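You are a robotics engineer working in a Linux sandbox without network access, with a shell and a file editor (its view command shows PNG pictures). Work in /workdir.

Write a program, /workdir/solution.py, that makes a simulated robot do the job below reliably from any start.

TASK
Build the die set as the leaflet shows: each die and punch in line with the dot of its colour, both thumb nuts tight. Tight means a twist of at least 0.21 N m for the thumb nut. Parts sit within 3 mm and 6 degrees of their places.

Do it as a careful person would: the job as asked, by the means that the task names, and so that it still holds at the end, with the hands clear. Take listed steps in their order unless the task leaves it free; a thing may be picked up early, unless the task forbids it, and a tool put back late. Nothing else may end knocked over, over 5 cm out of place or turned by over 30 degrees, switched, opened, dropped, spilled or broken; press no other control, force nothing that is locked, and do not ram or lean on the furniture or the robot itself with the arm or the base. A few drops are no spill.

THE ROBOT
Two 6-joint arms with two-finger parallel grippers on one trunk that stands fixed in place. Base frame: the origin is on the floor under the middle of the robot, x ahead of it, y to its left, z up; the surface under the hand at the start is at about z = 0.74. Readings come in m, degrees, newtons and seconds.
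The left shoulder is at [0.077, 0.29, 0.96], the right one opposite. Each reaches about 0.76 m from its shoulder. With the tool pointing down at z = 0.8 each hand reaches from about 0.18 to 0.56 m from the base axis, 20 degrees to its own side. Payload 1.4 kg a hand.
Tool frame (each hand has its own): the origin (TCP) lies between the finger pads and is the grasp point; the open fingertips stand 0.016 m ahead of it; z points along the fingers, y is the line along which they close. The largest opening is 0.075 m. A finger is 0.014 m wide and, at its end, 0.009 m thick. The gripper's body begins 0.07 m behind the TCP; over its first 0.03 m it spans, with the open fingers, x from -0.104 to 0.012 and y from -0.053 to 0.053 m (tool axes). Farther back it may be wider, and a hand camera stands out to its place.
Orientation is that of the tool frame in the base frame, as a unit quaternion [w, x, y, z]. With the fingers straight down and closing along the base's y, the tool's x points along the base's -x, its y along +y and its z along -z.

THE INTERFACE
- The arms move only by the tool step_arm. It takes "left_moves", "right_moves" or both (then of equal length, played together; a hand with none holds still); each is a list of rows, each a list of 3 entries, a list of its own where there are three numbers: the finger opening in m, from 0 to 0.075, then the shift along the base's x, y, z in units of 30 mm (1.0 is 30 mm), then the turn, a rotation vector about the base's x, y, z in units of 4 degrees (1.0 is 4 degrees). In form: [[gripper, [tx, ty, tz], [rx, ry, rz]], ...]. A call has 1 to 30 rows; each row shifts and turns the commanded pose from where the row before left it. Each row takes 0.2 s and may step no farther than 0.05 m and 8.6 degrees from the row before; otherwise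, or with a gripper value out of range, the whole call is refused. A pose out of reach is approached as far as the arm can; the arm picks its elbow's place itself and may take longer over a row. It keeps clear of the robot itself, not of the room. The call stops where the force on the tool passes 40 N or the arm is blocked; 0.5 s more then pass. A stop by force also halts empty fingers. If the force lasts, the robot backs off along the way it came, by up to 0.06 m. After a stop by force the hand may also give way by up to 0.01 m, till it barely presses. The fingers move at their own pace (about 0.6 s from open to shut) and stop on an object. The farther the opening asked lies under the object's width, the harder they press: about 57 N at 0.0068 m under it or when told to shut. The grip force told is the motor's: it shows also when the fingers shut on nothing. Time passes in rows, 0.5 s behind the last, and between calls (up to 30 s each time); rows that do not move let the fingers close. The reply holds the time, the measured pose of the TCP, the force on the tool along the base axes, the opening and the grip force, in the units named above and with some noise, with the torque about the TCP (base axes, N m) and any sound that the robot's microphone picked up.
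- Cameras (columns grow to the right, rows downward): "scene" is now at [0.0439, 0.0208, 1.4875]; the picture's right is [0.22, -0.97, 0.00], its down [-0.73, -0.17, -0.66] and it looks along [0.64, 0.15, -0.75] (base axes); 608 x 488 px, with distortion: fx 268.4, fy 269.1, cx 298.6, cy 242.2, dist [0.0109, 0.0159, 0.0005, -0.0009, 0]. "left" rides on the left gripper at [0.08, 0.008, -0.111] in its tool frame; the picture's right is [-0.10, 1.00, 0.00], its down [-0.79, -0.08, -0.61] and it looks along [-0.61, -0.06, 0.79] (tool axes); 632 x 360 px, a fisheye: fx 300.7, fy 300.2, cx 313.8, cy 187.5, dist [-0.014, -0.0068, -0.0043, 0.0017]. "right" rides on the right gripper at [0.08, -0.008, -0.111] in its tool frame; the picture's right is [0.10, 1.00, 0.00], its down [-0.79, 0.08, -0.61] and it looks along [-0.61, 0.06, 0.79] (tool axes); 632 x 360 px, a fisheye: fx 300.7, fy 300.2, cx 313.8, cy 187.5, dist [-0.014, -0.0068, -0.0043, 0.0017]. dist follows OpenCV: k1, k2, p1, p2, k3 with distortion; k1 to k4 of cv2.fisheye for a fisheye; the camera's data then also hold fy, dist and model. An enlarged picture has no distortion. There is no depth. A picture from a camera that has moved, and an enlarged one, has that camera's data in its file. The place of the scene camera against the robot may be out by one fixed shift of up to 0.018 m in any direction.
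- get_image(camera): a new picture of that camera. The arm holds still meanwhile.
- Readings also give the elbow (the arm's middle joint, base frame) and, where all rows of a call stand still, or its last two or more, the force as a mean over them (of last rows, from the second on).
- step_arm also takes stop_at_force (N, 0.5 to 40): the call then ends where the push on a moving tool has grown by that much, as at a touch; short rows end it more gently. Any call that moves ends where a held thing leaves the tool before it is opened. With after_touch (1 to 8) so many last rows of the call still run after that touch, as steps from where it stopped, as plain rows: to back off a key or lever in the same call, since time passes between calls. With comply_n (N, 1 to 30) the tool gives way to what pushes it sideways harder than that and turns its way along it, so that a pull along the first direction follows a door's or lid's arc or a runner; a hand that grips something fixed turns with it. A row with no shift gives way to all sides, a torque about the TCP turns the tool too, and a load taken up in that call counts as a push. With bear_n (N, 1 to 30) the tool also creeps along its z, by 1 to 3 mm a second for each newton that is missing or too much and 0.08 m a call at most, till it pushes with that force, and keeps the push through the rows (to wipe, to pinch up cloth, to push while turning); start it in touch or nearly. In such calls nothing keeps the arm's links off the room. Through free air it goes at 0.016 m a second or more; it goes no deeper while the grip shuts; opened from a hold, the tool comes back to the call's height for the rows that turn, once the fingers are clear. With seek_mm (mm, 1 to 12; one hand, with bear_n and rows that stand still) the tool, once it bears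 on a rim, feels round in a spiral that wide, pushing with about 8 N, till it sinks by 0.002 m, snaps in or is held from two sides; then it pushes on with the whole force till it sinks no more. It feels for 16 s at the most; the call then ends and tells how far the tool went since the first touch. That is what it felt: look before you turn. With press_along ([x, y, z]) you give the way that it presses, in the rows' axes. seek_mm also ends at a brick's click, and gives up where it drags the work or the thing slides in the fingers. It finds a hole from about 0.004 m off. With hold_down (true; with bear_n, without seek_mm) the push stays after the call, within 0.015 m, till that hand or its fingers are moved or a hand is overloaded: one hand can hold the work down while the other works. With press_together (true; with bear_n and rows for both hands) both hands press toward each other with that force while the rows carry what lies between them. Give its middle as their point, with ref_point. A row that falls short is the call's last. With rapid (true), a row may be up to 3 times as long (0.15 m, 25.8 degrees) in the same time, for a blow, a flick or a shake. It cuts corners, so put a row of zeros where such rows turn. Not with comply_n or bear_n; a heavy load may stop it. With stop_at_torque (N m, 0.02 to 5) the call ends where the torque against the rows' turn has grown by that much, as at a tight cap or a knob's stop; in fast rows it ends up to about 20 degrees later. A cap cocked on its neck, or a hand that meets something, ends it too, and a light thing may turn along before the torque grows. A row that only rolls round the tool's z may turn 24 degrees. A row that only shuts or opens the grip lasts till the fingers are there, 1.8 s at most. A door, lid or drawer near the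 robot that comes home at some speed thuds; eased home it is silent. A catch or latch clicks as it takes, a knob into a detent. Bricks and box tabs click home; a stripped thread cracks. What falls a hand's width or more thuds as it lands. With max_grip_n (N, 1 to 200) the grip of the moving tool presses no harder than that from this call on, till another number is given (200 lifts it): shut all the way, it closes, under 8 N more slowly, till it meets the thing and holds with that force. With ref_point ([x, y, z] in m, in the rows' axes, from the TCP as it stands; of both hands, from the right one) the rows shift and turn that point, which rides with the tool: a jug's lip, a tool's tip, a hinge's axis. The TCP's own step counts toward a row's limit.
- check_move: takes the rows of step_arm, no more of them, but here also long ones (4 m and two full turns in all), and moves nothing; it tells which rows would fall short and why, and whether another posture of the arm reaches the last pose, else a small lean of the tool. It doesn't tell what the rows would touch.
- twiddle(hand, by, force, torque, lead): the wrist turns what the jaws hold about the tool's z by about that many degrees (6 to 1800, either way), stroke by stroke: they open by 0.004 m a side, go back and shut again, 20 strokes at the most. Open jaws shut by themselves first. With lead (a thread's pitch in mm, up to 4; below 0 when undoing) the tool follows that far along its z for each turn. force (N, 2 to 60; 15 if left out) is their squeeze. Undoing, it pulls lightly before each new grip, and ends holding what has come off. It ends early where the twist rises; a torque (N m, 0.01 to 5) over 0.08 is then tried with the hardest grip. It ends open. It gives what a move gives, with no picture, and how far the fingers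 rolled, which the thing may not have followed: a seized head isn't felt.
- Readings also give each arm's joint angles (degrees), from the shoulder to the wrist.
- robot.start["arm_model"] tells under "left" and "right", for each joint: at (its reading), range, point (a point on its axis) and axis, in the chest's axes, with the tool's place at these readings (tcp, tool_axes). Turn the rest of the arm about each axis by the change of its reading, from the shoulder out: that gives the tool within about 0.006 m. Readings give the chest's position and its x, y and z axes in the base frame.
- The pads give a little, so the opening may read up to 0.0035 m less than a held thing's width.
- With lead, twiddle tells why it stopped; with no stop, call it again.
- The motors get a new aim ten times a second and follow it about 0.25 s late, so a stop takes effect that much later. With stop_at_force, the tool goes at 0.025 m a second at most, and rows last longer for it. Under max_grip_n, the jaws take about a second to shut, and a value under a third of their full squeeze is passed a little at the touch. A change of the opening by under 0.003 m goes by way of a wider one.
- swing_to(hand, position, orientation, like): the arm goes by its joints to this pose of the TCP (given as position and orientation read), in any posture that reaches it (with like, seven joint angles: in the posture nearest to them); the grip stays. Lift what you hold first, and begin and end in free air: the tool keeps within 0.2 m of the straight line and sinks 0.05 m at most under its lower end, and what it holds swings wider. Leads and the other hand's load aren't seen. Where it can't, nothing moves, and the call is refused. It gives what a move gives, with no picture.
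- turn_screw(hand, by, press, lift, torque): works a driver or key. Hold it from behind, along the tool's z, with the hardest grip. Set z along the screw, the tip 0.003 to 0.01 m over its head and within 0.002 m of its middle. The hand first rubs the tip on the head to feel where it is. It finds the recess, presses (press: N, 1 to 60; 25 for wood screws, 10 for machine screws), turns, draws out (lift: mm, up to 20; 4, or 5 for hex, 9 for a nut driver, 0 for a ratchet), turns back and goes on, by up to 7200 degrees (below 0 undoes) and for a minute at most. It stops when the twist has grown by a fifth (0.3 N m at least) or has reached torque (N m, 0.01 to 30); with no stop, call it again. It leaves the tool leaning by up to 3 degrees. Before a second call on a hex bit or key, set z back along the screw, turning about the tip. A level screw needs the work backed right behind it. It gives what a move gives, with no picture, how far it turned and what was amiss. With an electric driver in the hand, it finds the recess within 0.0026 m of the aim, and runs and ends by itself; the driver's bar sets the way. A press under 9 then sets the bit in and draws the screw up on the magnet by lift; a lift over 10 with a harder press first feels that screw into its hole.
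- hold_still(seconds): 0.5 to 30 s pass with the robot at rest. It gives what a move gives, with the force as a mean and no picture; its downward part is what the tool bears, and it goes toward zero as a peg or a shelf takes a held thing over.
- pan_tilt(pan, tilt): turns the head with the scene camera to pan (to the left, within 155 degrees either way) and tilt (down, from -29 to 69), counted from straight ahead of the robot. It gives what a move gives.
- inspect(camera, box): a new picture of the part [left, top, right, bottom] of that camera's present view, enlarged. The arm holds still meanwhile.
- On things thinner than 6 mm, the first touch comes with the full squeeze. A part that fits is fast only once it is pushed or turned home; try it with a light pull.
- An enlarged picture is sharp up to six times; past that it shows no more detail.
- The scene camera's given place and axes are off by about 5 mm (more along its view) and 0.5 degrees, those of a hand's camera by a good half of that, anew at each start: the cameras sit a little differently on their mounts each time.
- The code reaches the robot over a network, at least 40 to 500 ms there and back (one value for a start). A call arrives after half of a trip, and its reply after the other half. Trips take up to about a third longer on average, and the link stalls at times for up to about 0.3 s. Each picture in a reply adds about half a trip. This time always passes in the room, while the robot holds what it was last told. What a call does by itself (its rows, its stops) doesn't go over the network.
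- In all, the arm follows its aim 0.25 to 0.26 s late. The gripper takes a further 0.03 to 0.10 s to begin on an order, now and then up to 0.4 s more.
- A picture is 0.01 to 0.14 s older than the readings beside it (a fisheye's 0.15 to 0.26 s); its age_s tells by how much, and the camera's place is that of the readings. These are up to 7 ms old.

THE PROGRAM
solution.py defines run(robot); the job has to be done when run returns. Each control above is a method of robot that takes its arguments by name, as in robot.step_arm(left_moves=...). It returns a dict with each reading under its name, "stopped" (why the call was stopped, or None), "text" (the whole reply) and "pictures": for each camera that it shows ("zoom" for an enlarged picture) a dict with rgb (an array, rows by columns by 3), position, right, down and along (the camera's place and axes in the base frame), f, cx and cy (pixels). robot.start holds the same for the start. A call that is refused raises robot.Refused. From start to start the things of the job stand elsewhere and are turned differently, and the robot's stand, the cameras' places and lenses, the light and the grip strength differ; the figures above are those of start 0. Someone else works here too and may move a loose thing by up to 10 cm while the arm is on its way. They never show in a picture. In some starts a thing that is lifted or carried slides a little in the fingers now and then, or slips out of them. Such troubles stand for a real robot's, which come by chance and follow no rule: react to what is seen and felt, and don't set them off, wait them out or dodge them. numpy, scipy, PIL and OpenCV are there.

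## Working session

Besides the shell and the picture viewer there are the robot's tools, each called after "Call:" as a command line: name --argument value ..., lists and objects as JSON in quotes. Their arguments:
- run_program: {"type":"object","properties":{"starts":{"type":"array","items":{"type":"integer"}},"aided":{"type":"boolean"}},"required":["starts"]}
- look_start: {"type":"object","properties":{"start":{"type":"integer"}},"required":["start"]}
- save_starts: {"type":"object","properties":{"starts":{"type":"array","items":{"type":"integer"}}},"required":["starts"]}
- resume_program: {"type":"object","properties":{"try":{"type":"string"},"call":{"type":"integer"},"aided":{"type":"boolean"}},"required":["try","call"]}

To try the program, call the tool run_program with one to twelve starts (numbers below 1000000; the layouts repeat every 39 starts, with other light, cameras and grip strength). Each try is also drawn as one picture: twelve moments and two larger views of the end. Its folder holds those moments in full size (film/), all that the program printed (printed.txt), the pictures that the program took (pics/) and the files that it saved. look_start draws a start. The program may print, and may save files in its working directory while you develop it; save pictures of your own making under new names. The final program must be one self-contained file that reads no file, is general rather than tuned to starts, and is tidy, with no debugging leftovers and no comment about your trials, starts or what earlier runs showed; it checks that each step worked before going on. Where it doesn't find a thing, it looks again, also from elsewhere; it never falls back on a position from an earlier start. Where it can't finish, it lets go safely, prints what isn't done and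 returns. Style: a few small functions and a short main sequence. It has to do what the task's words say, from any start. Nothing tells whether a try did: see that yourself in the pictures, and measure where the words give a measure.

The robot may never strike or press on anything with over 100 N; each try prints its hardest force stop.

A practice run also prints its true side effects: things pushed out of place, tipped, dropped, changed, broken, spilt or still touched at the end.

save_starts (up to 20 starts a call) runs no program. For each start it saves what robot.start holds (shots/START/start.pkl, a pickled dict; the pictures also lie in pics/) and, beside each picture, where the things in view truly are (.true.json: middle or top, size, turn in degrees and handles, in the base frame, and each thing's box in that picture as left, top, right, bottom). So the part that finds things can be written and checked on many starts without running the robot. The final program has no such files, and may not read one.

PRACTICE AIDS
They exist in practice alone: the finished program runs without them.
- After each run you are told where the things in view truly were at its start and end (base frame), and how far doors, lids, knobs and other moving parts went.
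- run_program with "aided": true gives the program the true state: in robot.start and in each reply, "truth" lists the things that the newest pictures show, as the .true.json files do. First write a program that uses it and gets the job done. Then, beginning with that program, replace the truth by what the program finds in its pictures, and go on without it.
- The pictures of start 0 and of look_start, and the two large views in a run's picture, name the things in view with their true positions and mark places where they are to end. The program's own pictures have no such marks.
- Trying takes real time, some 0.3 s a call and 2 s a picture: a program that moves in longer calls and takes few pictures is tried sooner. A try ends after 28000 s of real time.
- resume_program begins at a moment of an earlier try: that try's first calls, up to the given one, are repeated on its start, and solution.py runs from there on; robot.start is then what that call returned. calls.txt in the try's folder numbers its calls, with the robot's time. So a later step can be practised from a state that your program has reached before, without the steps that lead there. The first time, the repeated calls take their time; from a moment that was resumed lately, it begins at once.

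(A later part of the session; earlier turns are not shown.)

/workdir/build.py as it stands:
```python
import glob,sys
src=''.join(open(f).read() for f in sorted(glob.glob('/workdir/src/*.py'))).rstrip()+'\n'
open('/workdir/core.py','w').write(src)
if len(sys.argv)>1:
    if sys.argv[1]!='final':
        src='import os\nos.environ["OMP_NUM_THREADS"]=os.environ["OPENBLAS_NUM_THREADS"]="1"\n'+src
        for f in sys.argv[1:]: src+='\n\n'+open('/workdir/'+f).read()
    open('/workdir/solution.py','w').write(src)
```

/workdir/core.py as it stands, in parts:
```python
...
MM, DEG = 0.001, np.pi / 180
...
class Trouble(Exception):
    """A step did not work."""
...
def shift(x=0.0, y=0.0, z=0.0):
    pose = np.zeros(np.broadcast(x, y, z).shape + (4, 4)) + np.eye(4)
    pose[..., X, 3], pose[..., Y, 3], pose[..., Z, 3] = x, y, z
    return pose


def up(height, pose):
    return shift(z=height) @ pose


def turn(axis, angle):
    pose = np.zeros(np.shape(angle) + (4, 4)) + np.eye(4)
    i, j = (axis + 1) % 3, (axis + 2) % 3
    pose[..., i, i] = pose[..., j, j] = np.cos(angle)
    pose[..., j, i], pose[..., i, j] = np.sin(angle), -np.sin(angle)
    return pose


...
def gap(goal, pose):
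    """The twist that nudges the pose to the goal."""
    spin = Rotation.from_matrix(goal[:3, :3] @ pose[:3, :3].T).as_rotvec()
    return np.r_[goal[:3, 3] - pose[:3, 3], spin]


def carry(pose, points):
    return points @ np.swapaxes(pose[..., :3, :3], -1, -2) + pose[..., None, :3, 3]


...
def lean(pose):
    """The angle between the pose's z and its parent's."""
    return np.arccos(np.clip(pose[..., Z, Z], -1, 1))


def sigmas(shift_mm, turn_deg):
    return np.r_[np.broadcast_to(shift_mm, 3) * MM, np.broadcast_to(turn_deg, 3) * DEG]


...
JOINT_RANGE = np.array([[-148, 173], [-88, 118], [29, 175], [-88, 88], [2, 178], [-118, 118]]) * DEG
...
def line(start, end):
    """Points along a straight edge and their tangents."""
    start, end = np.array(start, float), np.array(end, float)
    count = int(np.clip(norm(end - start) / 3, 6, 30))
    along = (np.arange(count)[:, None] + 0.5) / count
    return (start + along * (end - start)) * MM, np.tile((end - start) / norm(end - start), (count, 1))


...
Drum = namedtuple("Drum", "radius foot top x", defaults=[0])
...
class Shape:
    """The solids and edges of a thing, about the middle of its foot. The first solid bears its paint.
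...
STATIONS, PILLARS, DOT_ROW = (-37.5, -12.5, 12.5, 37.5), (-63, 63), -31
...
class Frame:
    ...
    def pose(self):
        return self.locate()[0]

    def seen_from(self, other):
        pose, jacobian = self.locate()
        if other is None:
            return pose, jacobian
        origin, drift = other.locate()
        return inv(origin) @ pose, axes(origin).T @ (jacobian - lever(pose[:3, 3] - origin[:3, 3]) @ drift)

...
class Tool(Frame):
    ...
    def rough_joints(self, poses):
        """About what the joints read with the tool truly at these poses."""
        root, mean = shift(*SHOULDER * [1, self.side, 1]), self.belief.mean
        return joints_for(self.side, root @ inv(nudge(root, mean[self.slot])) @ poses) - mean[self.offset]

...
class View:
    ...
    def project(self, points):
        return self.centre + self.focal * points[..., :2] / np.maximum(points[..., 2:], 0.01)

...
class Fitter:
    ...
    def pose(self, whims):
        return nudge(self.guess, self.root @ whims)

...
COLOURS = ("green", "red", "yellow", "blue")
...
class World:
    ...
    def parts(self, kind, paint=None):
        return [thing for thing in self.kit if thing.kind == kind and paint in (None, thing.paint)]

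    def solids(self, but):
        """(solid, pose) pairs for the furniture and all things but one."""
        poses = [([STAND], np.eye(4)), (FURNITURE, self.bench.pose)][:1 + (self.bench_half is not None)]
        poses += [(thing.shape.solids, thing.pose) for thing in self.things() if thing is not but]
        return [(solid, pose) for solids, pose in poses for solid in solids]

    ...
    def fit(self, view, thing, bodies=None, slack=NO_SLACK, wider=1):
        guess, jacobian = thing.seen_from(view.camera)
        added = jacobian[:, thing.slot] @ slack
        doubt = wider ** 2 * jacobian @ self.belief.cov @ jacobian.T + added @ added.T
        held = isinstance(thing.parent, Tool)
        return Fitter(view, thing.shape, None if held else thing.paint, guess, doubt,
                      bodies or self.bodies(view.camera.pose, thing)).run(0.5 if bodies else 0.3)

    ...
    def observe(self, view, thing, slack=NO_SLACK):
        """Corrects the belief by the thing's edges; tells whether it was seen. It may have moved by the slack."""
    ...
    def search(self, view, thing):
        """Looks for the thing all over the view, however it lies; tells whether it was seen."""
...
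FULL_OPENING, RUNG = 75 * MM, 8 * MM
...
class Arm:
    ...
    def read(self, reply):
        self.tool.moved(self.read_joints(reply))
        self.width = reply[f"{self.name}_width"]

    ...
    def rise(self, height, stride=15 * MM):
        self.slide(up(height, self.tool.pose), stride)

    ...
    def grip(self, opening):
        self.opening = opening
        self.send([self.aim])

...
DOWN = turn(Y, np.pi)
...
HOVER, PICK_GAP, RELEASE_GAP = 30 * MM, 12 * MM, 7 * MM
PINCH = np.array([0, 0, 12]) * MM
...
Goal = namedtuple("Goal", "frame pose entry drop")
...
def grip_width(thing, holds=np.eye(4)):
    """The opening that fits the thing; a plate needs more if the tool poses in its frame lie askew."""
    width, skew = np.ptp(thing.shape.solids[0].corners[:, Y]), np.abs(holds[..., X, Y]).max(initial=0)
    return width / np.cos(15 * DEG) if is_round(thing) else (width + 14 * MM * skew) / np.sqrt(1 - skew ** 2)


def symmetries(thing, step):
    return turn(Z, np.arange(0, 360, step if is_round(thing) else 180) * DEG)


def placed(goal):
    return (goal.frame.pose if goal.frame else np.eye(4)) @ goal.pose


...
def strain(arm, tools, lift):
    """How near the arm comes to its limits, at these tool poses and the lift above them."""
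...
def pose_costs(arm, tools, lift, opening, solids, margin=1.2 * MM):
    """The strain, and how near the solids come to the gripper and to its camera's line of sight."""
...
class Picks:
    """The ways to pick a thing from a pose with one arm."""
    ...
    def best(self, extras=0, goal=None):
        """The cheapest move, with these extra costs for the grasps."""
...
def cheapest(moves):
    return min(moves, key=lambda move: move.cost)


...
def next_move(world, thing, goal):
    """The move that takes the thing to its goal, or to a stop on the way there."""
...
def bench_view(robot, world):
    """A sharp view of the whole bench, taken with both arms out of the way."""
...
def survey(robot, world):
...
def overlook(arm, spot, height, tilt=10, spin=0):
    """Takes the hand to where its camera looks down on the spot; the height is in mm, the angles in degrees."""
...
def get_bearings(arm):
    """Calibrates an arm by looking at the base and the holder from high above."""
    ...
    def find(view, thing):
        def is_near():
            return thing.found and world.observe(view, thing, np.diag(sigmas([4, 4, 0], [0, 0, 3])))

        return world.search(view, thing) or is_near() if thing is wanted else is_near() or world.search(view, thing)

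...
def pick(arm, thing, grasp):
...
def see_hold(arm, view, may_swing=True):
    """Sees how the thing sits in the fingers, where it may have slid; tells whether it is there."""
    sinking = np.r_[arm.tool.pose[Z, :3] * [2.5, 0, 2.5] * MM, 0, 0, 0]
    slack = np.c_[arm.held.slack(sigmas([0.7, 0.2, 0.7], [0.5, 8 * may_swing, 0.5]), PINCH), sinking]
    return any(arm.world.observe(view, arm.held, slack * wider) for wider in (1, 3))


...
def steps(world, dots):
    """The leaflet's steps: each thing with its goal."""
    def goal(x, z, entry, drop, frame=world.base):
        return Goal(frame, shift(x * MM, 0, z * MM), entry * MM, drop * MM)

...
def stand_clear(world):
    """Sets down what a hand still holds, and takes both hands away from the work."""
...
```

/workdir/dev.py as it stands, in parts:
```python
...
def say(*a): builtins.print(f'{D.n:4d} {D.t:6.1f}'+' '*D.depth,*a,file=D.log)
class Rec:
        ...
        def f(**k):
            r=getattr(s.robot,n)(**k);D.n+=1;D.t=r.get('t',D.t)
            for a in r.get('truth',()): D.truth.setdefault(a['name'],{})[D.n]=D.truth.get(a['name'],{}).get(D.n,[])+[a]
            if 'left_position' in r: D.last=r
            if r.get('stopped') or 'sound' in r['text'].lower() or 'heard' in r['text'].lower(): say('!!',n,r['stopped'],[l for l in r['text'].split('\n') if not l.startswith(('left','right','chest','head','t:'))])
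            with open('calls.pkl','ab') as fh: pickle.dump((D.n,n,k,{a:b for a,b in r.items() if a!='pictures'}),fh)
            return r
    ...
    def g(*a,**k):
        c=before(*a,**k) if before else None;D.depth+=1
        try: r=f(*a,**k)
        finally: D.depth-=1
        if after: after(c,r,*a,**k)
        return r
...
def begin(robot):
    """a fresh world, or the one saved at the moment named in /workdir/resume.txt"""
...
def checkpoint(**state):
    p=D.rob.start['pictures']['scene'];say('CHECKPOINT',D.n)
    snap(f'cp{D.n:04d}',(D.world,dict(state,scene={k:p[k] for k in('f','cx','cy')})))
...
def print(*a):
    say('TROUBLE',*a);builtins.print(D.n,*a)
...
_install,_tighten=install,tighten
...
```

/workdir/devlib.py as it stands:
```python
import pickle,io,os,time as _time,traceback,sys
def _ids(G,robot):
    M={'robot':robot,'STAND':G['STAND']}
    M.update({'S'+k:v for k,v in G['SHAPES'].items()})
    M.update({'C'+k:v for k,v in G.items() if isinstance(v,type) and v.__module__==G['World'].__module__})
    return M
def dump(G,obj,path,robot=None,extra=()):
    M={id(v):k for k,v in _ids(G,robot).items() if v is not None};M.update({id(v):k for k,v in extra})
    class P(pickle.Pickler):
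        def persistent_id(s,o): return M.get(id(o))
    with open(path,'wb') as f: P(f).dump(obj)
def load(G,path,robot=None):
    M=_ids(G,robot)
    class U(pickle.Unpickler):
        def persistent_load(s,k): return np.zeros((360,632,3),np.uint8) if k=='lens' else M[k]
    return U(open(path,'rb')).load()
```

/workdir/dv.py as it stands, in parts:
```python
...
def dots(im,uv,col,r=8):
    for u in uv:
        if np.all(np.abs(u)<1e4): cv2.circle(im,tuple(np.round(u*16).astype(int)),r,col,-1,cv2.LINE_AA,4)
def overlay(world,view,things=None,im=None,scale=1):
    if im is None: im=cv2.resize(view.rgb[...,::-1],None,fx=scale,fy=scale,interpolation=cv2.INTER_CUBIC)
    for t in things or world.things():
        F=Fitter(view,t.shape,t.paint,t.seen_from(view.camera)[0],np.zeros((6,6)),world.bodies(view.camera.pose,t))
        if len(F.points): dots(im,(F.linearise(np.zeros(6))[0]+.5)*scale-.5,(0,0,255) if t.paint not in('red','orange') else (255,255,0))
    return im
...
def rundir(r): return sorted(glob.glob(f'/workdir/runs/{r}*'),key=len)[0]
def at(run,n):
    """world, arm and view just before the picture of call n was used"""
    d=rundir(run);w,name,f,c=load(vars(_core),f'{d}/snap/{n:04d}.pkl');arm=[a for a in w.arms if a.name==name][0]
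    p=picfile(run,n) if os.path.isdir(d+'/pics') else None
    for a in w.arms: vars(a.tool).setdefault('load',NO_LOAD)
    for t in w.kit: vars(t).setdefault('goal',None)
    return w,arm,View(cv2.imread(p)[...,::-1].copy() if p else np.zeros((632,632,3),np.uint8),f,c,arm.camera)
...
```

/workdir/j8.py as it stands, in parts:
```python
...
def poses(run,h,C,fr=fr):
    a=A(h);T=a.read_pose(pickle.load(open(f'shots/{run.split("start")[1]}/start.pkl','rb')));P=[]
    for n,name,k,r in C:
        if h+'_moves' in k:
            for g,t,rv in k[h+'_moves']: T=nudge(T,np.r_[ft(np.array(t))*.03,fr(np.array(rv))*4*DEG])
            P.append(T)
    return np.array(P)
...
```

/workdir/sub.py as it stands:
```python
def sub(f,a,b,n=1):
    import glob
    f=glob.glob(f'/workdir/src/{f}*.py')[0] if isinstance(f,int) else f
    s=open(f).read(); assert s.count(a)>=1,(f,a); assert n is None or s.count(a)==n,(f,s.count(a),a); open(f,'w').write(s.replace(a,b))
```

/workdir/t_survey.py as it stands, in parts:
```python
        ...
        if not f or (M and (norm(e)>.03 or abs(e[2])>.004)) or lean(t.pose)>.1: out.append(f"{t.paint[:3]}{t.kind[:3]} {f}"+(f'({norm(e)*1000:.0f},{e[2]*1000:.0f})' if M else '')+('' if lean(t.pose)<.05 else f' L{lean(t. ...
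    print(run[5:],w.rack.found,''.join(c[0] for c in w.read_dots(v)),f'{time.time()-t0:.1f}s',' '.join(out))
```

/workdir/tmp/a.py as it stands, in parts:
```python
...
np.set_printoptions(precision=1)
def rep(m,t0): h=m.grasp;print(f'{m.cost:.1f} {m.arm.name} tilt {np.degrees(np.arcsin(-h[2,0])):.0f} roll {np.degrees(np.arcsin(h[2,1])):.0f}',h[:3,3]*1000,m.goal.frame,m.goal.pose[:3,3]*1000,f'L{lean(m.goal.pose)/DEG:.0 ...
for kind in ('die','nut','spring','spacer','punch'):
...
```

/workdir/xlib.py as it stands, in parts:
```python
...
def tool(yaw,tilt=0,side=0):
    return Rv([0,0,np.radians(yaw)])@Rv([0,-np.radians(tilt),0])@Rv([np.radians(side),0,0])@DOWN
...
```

View /workdir/tmp/a.png

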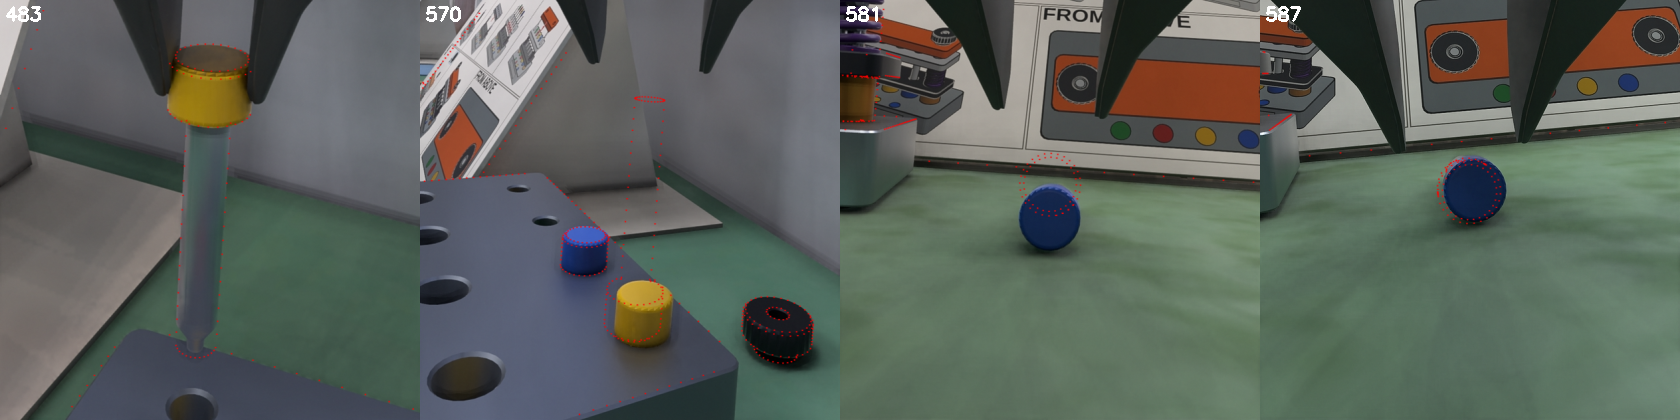

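```bash
cd /workdir && cat > t_tmp.py <<'E'
from dv import *
np.set_printoptions(precision=1)
for run,n in (('034_start11',483),('034_start11',522),('034_start8',423)):
    S=sorted(int(f[-8:-4]) for f in glob.glob(rundir(run)+'/snap/*.pkl'));n=max(s for s in S if s<=n)
    w,arm,v=at(run,n);t=arm.held;h0=arm.tool.seen_from(t)[0];see_hold(arm,v);g=t.goal;hold=arm.tool.seen_from(t)[0]
    for h in (h0,hold):
        tools=placed(g)@symmetries(t,2)@h
        out=[]
        for height in (0,g.drop):
            st=strain(arm,up(height,tools),g.entry+15*MM-height);pc=pose_costs(arm,up(height,tools),g.entry+15*MM-height,grip_width(t)+RELEASE_GAP,w.solids(t),.3*MM)
            out.append(f'reach {np.isfinite(st).sum()} ok {np.isfinite(pc).sum()} min {pc.min():.1f}')
        i=st.argmin();print(run,n,h[:3,3]*1000,f'tilt {np.degrees(np.arcsin(-h[2,0])):.1f} roll {np.degrees(np.arcsin(h[2,1])):.1f}',out,arm.tool.rough_joints(up(g.drop,tools[i]))/DEG,arm.tool.rough_joints(up(g.entry+15*MM,tools[i]))/DEG)
print(JOINT_RANGE/DEG)
w,arm,v=at('034_start11',483);see_hold(arm,v);t=arm.held;px=v.project(carry(t.seen_from(v.camera)[0],np.array([[0,0,z*MM] for z in range(0,14,2)])))
im=cv2.resize(v.rgb[...,::-1],None,fx=5,fy=5,interpolation=cv2.INTER_CUBIC);overlay(w,v,[t],im,5);dots(im,(px+.5)*5-.5,(0,255,255),40);u=(px[2]*5).astype(int)
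cv2.imwrite('tmp/a.png',im[u[1]-250:u[1]+350,u[0]-200:u[0]+200][::-1,::-1])
E
python t_tmp.py
```

```text
034_start11 483 [ 1.6 -5.9 69.9] tilt 34.7 roll -0.0 ['reach 13 ok 0 min inf', 'reach 13 ok 13 min 2.7'] [53.6 57.9 46.5 44.2 89.8  1.9] [53.6 59.4 34.7 54.5 89.7  1.9]
034_start11 483 [ 1.6 -5.9 70.3] tilt 33.4 roll -0.3 ['reach 0 ok 0 min inf', 'reach 0 ok 0 min inf'] [55.  61.4 39.1 50.2 97.2 13.1] [55.  69.3 14.4 67.1 97.2 13. ]
034_start11 522 [ 4.7 -3.3 69.6] tilt 35.1 roll -0.0 ['reach 15 ok 0 min inf', 'reach 15 ok 15 min 2.3'] [53.6 57.6 47.3 43.2 89.9  2. ] [53.6 58.8 36.1 53.2 89.8  2. ]
034_start11 522 [ 4.7 -3.1 70.1] tilt 33.5 roll 0.1 ['reach 0 ok 0 min inf', 'reach 0 ok 0 min inf'] [ 50.6  68.3  25.2  59.9  73.1 -24.8] [ 50.6  69.6  14.3  69.6  73.1 -24.8]Traceback (most recent call last):
  File "/workdir/t_tmp.py", line 5, in <module>
    w,arm,v=at(run,n);t=arm.held;h0=arm.tool.seen_from(t)[0];see_hold(arm,v);g=t.goal;hold=arm.tool.seen_from(t)[0]
                                                             ~~~~~~~~^^^^^^^
  File "/workdir/core.py", line 1746, in see_hold
    slack = np.c_[arm.held.slack(sigmas([0.7, 0.2, 0.7], [0.5, 8 * may_swing, 0.5]), PINCH), sinking]
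                  ^^^^^^^^^^^^^^
AttributeError: 'NoneType' object has no attribute 'slack'
```

View /workdir/tmp/a.png

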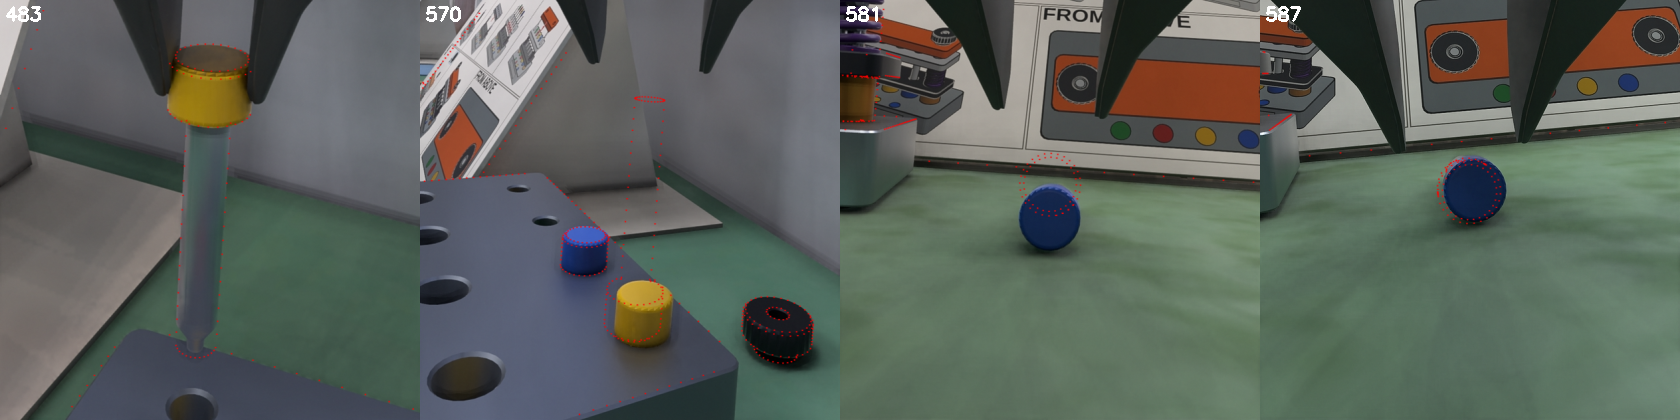

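```bash
cd /workdir && python - <<'E'
from sub import sub
sub(70,'''            costs += (lean(DOWN @ holds) / (22 * DEG)) ** 2
''','''            highest = up(goal.entry + 15 * MM, placed(goal)) @ variants @ holds[:, None]
            brittle = np.any([np.isinf(strain(self.arm, highest @ swing, 0)).all(1) for swing in SWINGS], axis=0)
            costs += (lean(DOWN @ holds) / (22 * DEG)) ** 2 + 8 * brittle
''')
sub(70,'''PINCH = np.array([0, 0, 12]) * MM
''','''PINCH = np.array([0, 0, 12]) * MM
SWINGS = shift(*PINCH) @ turn(Y, np.array([-2.5, 2.5]) * DEG) @ shift(*-PINCH)  # how far a hold may differ from the plan
''')
sub(80,'''    def find(view, thing):
        def is_near():
            return thing.found and world.observe(view, thing, np.diag(sigmas([4, 4, 0], [0, 0, 3])))

        return world.search(view, thing) or is_near() if thing is wanted else is_near() or world.search(view, thing)

    view = bench_view(robot, world)
    seen = [thing for thing in world.kit if not thing.fitted and find(view, thing)]
''','''    def find(view, thing):
        return (thing.found and world.observe(view, thing, np.diag(sigmas([4, 4, 0], [0, 0, 3])))
                or world.search(view, thing))

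    view = bench_view(robot, world)
    seen = [thing for thing in world.kit
            if not thing.fitted and (thing is wanted and world.search(view, thing) or find(view, thing))]
''')
sub(50,'''        attitudes = [np.eye(4)] if upright else [turn(X, np.pi)] + [
''','''        attitudes = [np.eye(4)] if upright else [turn(X, np.pi)] * (thing.kind != "punch") + [
''')
E
python build.py; cat > t_tmp.py <<'E'
from dv import *
np.set_printoptions(precision=1)
def rep(m,t0): h=m.grasp;print(f'{m.cost:.1f} {m.arm.name} tilt {np.degrees(np.arcsin(-h[2,0])):.0f} roll {np.degrees(np.arcsin(h[2,1])):.0f}',m.goal.frame,f'{time.time()-t0:.1f}s')
for run,n,c in (('034_start11',474,'yellow'),('034_start8',414,'red')):
    w,arm,v=at(run,n);t,g=[(t,g) for t,g in steps(w,dict(zip(('green','red','yellow','blue'),STATIONS))) if t.kind=='punch' and t.paint==c][0];t0=time.time();rep(next_move(w,t,g),t0)
w,arm,v=at('034_start11',483);see_hold(arm,v);t=arm.held;px=v.project(carry(t.seen_from(v.camera)[0],np.array([[0,0,z*MM] for z in range(0,14,2)])))
im=cv2.resize(v.rgb[...,::-1],None,fx=5,fy=5,interpolation=cv2.INTER_CUBIC);overlay(w,v,[t],im,5);dots(im,(px+.5)*5-.5,(0,255,255),40);u=(px[2]*5).astype(int)
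cv2.imwrite('tmp/a.png',im[u[1]-250:u[1]+350,u[0]-200:u[0]+200][::-1,::-1])
E
python t_tmp.py
```

```text
12.8 right tilt 42 roll 0 silver punch plate 7.8s
10.0 right tilt 35 roll 0 silver punch plate 0.7s
```

View /workdir/tmp/a.png

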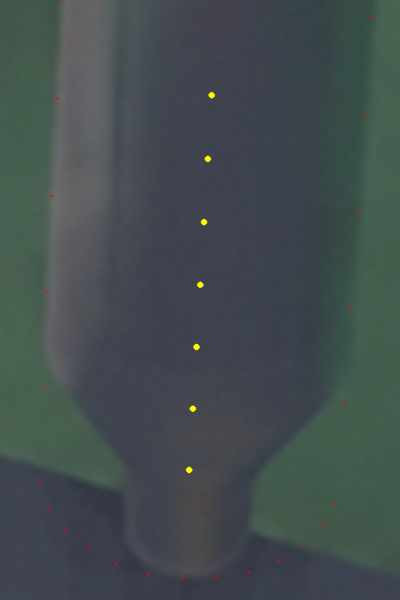

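```bash
cd /workdir && cp core.py tmp/core_old.py && python - <<'E'
from sub import sub
sub(20,'''    "punch": Shape(drums=[Drum(7.5, 51, 61), Drum(4, 0, 51)],
                   profiles=[[(0, 61), (6.45, 61), (7.5, 60), (7.5, 51.1), (4, 51)], [(4, 51), (4, 0), (0, 0)]]),
''','''    "punch": Shape(drums=[Drum(7.5, 51, 61), Drum(4, 6, 51), Drum(1.7, 0, 3.5)],
                   profiles=[[(0, 61), (6.45, 61), (7.5, 60), (7.5, 51.1), (4, 51)], [(1.7, 3), (1.7, 0), (0, 0)]]),
''')
sub(20,'''                edges.append(line((*flank, d.foot + 1), (*flank, d.top - 1)))''','''                edges.append(line((*flank, d.foot + 0.7), (*flank, d.top - 0.7)))''')
E
python build.py; cat > t_punch.py <<'E'
from dv import *
import re
np.set_printoptions(precision=2)
R=[];ims=[]
for f in sorted(glob.glob('runs/034_*/dev.log')):
    L=open(f).read().split('\n')
    for a,b in zip(L,L[1:]):
        if ' hold ' in b and re.search(r'see \w+ punch \d',a):
            n=int(a.split()[0]);w,arm,v=at(f.split('/')[1],n);t=arm.held;p=t.seen_from(arm.tool)[0];see_hold(arm,v)
            R.append([*gap(t.seen_from(arm.tool)[0],p)/sigmas(1,1),w.fit(v,t).score])
            if len(R)%8==1:
                px=v.project(carry(t.seen_from(v.camera)[0],np.array([[0,0,4*MM]])));im=cv2.resize(v.rgb[...,::-1],None,fx=3,fy=3,interpolation=cv2.INTER_CUBIC);overlay(w,v,[t],im,3);u=(px[0]*3).astype(int)
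                ims.append(cv2.getRectSubPix(im,(260,340),tuple(map(float,u)))[::-1,::-1])
R=np.array(R);print(len(R),np.median(R,0),R.std(0));cv2.imwrite('tmp/a.png',np.hstack(ims))
E
cp tmp/core_old.py core.py; python t_punch.py; python build.py; python t_punch.py
```

```text
38 [-1.11  0.03  0.22 -0.02 -0.91 -0.02  0.71] [1.22 0.42 0.71 0.39 1.2  0.22 0.06]
38 [ 0.15 -0.    0.06  0.01  0.34 -0.02  0.72] [1.   0.4  0.66 0.3  0.88 0.37 0.09]
```

View /workdir/tmp/a.png

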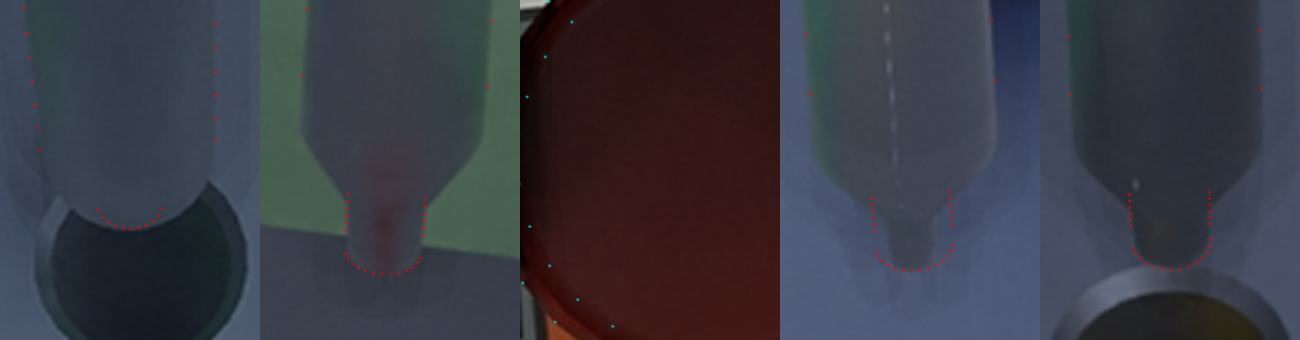

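```bash
cd /workdir && python - <<'E'
from sub import sub
sub(20,'''(7.5, 51.1), (4, 51)], [(1.7, 3), (1.7, 0), (0, 0)]]),''','''(7.5, 51.1), (4, 51)], [(4, 51), (4, 6), (1.7, 3)],
                             [(1.7, 3), (1.7, 0), (0, 0)]]),''')
E
python build.py; python t_punch.py; cat dev.py
```

```text
38 [ 0.14 -0.01 -0.02  0.03  0.4  -0.03  0.71] [0.9  0.4  0.62 0.3  0.77 0.33 0.08]
exec(open('/workdir/devlib.py').read())
np.set_printoptions(precision=1,suppress=True,linewidth=220)
G=globals();D=type('D',(),dict(n=0,t=0,world=None,log=open('dev.log','w',buffering=1),depth=0,rob=None,last=None,truth={},cpu=0))
os.makedirs('snap',exist_ok=True)
import builtins
def say(*a): builtins.print(f'{D.n:4d} {D.t:6.1f}'+' '*D.depth,*a,file=D.log)
class Rec:
    def __init__(s,robot): s.robot=robot;s.start=robot.start;s.Refused=robot.Refused
    def __getattr__(s,n):
        def f(**k):
            r=getattr(s.robot,n)(**k);D.n+=1;D.t=r.get('t',D.t)
            for a in r.get('truth',()): D.truth.setdefault(a['name'],{})[D.n]=D.truth.get(a['name'],{}).get(D.n,[])+[a]
            if 'left_position' in r: D.last=r
            if r.get('stopped') or 'sound' in r['text'].lower() or 'heard' in r['text'].lower(): say('!!',n,r['stopped'],[l for l in r['text'].split('\n') if not l.startswith(('left','right','chest','head','t:'))])
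            with open('calls.pkl','ab') as fh: pickle.dump((D.n,n,k,{a:b for a,b in r.items() if a!='pictures'}),fh)
            return r
        return f
def snap(name,obj): dump(G,obj,f'snap/{name}.pkl',D.rob,[('lens',a.lens['rgb']) for a in D.world.arms])
def wrap(owner,name,before=None,after=None):
    f=G[name] if owner is None else getattr(owner,name)
    def g(*a,**k):
        c=before(*a,**k) if before else None;D.depth+=1
        try: r=f(*a,**k)
        finally: D.depth-=1
        if after: after(c,r,*a,**k)
        return r
    G.__setitem__(name,g) if owner is None else setattr(owner,name,g)
def tw(t): return np.r_[t[:3]/MM,t[3:]/DEG]
def _view(c,v,arm,*a,**k): snap(f'{D.n:04d}',(D.world,arm.name,v.focal,v.centre))
wrap(Arm,'view',after=_view)
def _fit(c,f,w,view,thing,bodies=None,**k):
    if bodies is None and (f.pose is not None): D.fits.append(f'{f.score:.2f}')
D.fits=[]
wrap(World,'fit',after=_fit)
def _ob0(w,view,thing,*a,**k): D.fits=[];return thing.seen_from(view.camera.parent)[0]
def _ob(c,r,w,view,thing,*a,**k):
    if not D.fits: return
    p=thing.seen_from(view.camera.parent)[0];s=''
    if view.camera.parent: s=f'sd{np.sqrt(np.diag(thing.doubt(view.camera.parent)))[:3]/MM}'
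    say('see' if r else 'MISS',thing,'/'.join(D.fits),'d',tw(gap(p,c)),s,f'f{view.focal:.0f}')
wrap(World,'observe',_ob0,_ob)
wrap(World,'search',after=lambda c,r,w,v,t:say('search',t,r,t.pose[:3,3]/MM,f'L{lean(t.pose)/DEG:.0f}',t.parent))
def _sl(c,r,arm,pose,*a,**k): say('slide',f'{norm(c)/MM:.1f}','miss',tw(gap(pose,arm.tool.pose)),'F',D.last[arm.name+'_force'])
wrap(Arm,'slide',lambda arm,pose,*a,**k:gap(pose,arm.tool.pose)[:3],_sl)
wrap(Arm,'travel',after=lambda c,r,arm,q:say('travel',arm.name,q/DEG,'miss',(q-arm.tool.q)/DEG))
wrap(Arm,'grip',after=lambda c,r,arm,o:say('grip',f'{o/MM:.1f} -> {arm.width/MM:.1f}',D.last[arm.name+'_gripper_force']))
wrap(Arm,'see_fingers',after=lambda c,r,arm:say('fingers',r,tw(arm.world.belief.mean[arm.camera.slot])))
def _pk(arm,t,g): say('PICK',t,arm.name,f'tilt {np.degrees(np.arcsin(-g[2,0])):.0f} roll {np.degrees(np.arcsin(g[2,1])):.0f}',g[:3,3]/MM)
wrap(None,'pick',_pk,lambda c,r,arm,t,g:say('hold',tw(gap(t.seen_from(arm.tool)[0],inv(g)))))
wrap(None,'put',lambda arm,g:(say('PUT',arm.held,g.frame,g.pose[:3,3]/MM),arm.held)[1],lambda t,r,arm,g:say('result',t,(inv(placed(g))@t.pose)[:3,3]/MM,f'L{lean(inv(placed(g))@t.pose)/DEG:.1f}'))
wrap(None,'next_move',lambda *a,**k:_time.process_time(),lambda c,r,*a,**k:say(f'plan cost {r.cost:.1f} {_time.process_time()-c:.1f}s'))
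wrap(None,'plan_release',after=lambda c,r,arm,g:say(f'release {r[1]/MM:.1f}'))
wrap(None,'look_at_work',after=lambda c,r,arm,g:say('over',(inv(placed(g)@turn(Z,heading(inv(placed(g))@arm.held.pose)*0))@arm.held.pose)[:3,3]/MM,f'entry {g.entry/MM:.0f} L{lean(inv(placed(g))@arm.held.pose)/DEG:.1f}'))
def begin(robot):
    """a fresh world, or the one saved at the moment named in /workdir/resume.txt"""
    rob=D.rob=Rec(robot)
    if robot.start.get('t',0)>0:
        run,n=[l.split() for l in open('/workdir/resume.txt') if l.split()[0].split('start')[1]==os.getcwd().split('start')[-1]][0];D.n=int(n)
        D.world,state=load(G,f'/workdir/runs/{run}/snap/cp{int(n):04d}.pkl',rob)
        for a in D.world.arms: vars(a.tool).setdefault('load',NO_LOAD)
        rob.start=dict(robot.start,pictures={'scene':dict(rgb=np.zeros((488,608,3),np.uint8),**state.pop('scene'))},)
        return rob,D.world,state
    D.world=World();D.world.arms=[Arm(rob,D.world,h) for h in SIDES]
    return rob,D.world,None
def checkpoint(**state):
    p=D.rob.start['pictures']['scene'];say('CHECKPOINT',D.n)
    snap(f'cp{D.n:04d}',(D.world,dict(state,scene={k:p[k] for k in('f','cx','cy')})))
def guarded(f):
    def run(robot):
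        try: f(robot)
        except Exception as e:
            say(traceback.format_exc());builtins.print('EXC',D.n,repr(e)[:200])
        builtins.print('cpu',round(_time.process_time()))
    return run
def print(*a):
    say('TROUBLE',*a);builtins.print(D.n,*a)
def job(robot,upto=99):
    rob,w,st=begin(robot)
    if st is None:
        dots=survey(rob,w);say(dots)
        for arm in w.arms[::-1]: get_bearings(arm)
        st=dict(dots=dots)
    D.dots=st['dots']
    for t in w.kit: vars(t).setdefault('tight',False);vars(t).setdefault('goal',None)
    try: assemble(rob,w,D.dots)
    except Trouble as e: print('STOP',e)
    checkpoint(dots=D.dots);stand_clear(w)
    builtins.print('undone',[str(t) for t in w.kit[2:] if not t.fitted],[t.tight for t in w.parts('nut')])
    return rob,w
_install,_tighten=install,tighten
def install(robot,w,t,g,**k):
    t.goal=g
    if not t.fitted or k:
        if hasattr(D,'dots') and not k: checkpoint(dots=D.dots)
        _install(robot,w,t,g,**k)
def tighten(robot,w,t,to_the_end=True):
    if not t.tight and (to_the_end or over_seat(t)>2*MM):
        if hasattr(D,'dots'): checkpoint(dots=D.dots)
        _tighten(robot,w,t,to_the_end)
def _sw(c,r,arm,poses,stride,free=True,**k):
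    if k: say('sweep',len(poses),k,r,'J6',D.last[arm.name+'_joint angles'][-1],'F',D.last[arm.name+'_force'],'T',D.last[arm.name+'_wrist_torque'],D.last[arm.name+'_gripper_force'])
wrap(Arm,'sweep',after=_sw)
wrap(None,'turn_nut',after=lambda c,r,arm,nut,h,p,*a:say('NUT',arm.name,len(h)*5,f'gap {over_seat(nut)/MM:.1f}',r))
def _ez(c,r,arm,p,s):
    if c[1:-1].min(initial=1)<5*MM and c.min()<min(c[0],c[-1])-.5*MM or r[0] is not p: say(f'leeway {c.min()/MM:.1f} room {r[1].min()/MM:.1f} ends {c[0]/MM:.1f} {c[-1]/MM:.1f} bent',np.abs(r[0]-p).max(0)/DEG)
wrap(Arm,'eased',lambda arm,p,s:arm.room(p,s),_ez)
```

```bash
cd /workdir && grep -h '!!' runs/03[234]_*/dev.log | grep -v 'torque grew' | cut -c1-200 | head; cat > t_slide.py <<'E'
import re,glob,sys,numpy as np
for f in sorted(glob.glob(f'runs/{sys.argv[1]}_*/dev.log')):
    held=None;out=[]
    for l in open(f):
        if ' PICK ' in l: name=re.search(r'PICK (.*?) (left|right)',l)[1];held=None
        if re.search(r'grip 0.0',l): held=name
        elif ' grip ' in l: held=None
        m=held and re.search(r'see '+held+r' ([\d./]+) d \[(.*?)\]',l)
        if m:
            d=np.array(m[2].split(),float)
            if np.linalg.norm(d[:3])>3 or np.linalg.norm(d[3:])>4: out.append(f'{l.split()[0]} {held} {np.linalg.norm(d[:3]):.0f}mm {np.linalg.norm(d[3:]):.0f}deg')
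    if out: print(f[5:-8],' | '.join(out))
E
python t_slide.py '03[234]'
```

```text
032_start15 462 blue punch 5mm 4deg | 471 blue punch 5mm 6deg
032_start16 321 black stripper plate 1mm 5deg
032_start17 224 bronze spacer 1mm 5deg | 260 bronze spacer 1mm 7deg
032_start19 187 bronze spacer 1mm 7deg
032_start2 548 blue punch 3mm 3deg
032_start6 220 bronze spacer 1mm 5deg | 384 silver punch plate 3mm 1deg | 441 red punch 3mm 2deg
033_start0 414 silver punch plate 1mm 4deg | 488 red punch 3mm 3deg
033_start1 362 red punch 4mm 4deg | 372 red punch 5mm 5deg
033_start14 383 silver punch plate 1mm 7deg | 507 blue punch 4mm 2deg | 517 blue punch 4mm 4deg
033_start19 341 silver punch plate 1mm 8deg | 343 silver punch plate 4mm 4deg | 449 yellow punch 3mm 4deg
033_start3 460 orange top plate 1mm 6deg
033_start4 446 silver punch plate 1mm 7deg
033_start5 121 green die 1mm 5deg
033_start7 491 orange top plate 1mm 10deg
034_start10 354 silver punch plate 1mm 7deg
034_start11 318 purple spring 4mm 16deg | 527 yellow punch 4mm 3deg
034_start12 89 yellow die 2mm 4deg | 99 yellow die 2mm 4deg | 172 blue die 8mm 2deg | 400 silver punch plate 1mm 7deg | 402 silver punch plate 3mm 5deg | 426 green punch 3mm 3deg | 432 green punch 6mm 6deg | 458 red punch 5mm 4deg | 509 blue punch 4mm 3deg | 513 blue punch 8mm 8deg
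034_start13 38 red die 2mm 5deg | 84 yellow die 0mm 5deg | 413 silver punch plate 1mm 6deg
034_start18 348 silver punch plate 1mm 7deg | 375 green punch 3mm 2deg | 472 blue punch 7mm 6deg | 564 black nut 1mm 5deg
034_start5 432 silver punch plate 1mm 6deg | 531 red punch 4mm 4deg | 560 yellow punch 3mm 2deg
034_start8 141 blue die 4mm 3deg | 363 silver punch plate 1mm 6deg | 511 blue punch 2mm 4deg
```

```bash
cd /workdir && cat > x8.py <<'E'
D.fuse=None
_send=Arm.send
def send(arm,poses,**stops):
    if D.fuse is not None and arm.held and len(poses)>2:
        if D.fuse<len(poses)-1:
            k=D.fuse;D.fuse=None
            _send(arm,list(poses[:k+1]));arm.opening=min(arm.width+12*MM,FULL_OPENING);_send(arm,list(poses[k+1:k+2]));_send(arm,[arm.aim])
            say('DROP',arm.held,arm.held.pose[:3,3]/MM);builtins.print(D.n,'DROP',arm.held,(arm.held.pose[:3,3]/MM).round());arm.grip(0.0);raise Trouble('test drop')
        D.fuse-=len(poses)
    return _send(arm,poses,**stops)
Arm.send=send
@guarded
def run(robot):
    s=int(os.getcwd().split('start')[-1]);rng=np.random.default_rng(s+SEED);rob,w,st=begin(robot)
    if st is None:
        dots=survey(rob,w)
        for arm in w.arms[::-1]: get_bearings(arm)
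        st=dict(dots=dots)
    D.dots=dots=st['dots']
    def goal(x,z,e,d): return Goal(w.base,shift(x*MM,0,z*MM),e*MM,d*MM)
    c=COLOURS[rng.integers(4)];punch=w.parts('punch',COLOURS[rng.integers(4)])[0]
    seat=punch.goal or Goal(w.holder,punch.local,51*MM,4*MM)
    jobs=[(w.parts('die',c)[0],goal(dots[c],12,12,3)),(w.parts('spacer')[0],goal(63,24,104,45)),(punch,seat),(w.parts('nut')[0],goal(-63,119.5,8.5,3))] if s%2==0 else \
         [(w.parts('stripper plate')[0],goal(0,24,104,45)),(w.parts('spring')[0],goal(63,32,96,30)),(punch,seat),(w.parts('spring')[1],goal(-63,32,96,30))]
    for t,g in jobs:
        if t.fitted: continue
        try:
            checkpoint(dots=dots);D.fuse=int(rng.integers(0,30))
            if t is punch:
                t.goal=g;m=cheapest(Picks(a,t,t.pose,w.solids(t)).best() for a in w.arms)
                try: pick(m.arm,t,m.grasp);m.arm.rise(20*MM);D.fuse=min(D.fuse or 0,2) ;overlook(m.arm,(w.holder.pose[:3,3]+w.base.pose[:3,3])/2,120);D.fuse=0;m.arm.rise(30*MM)
                except Trouble as e: print(e)
                _install(rob,w,t,g,in_order=False)
            else: _install(rob,w,t,g)
            builtins.print(D.n,'OK',t)
        except Trouble as e: builtins.print(D.n,'FAILED',t,e);t.fitted=True;stand_clear(w)
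    stand_clear(w)
SEED=0
E
python build.py dev.py x8.py
```

```text
(no output)
```

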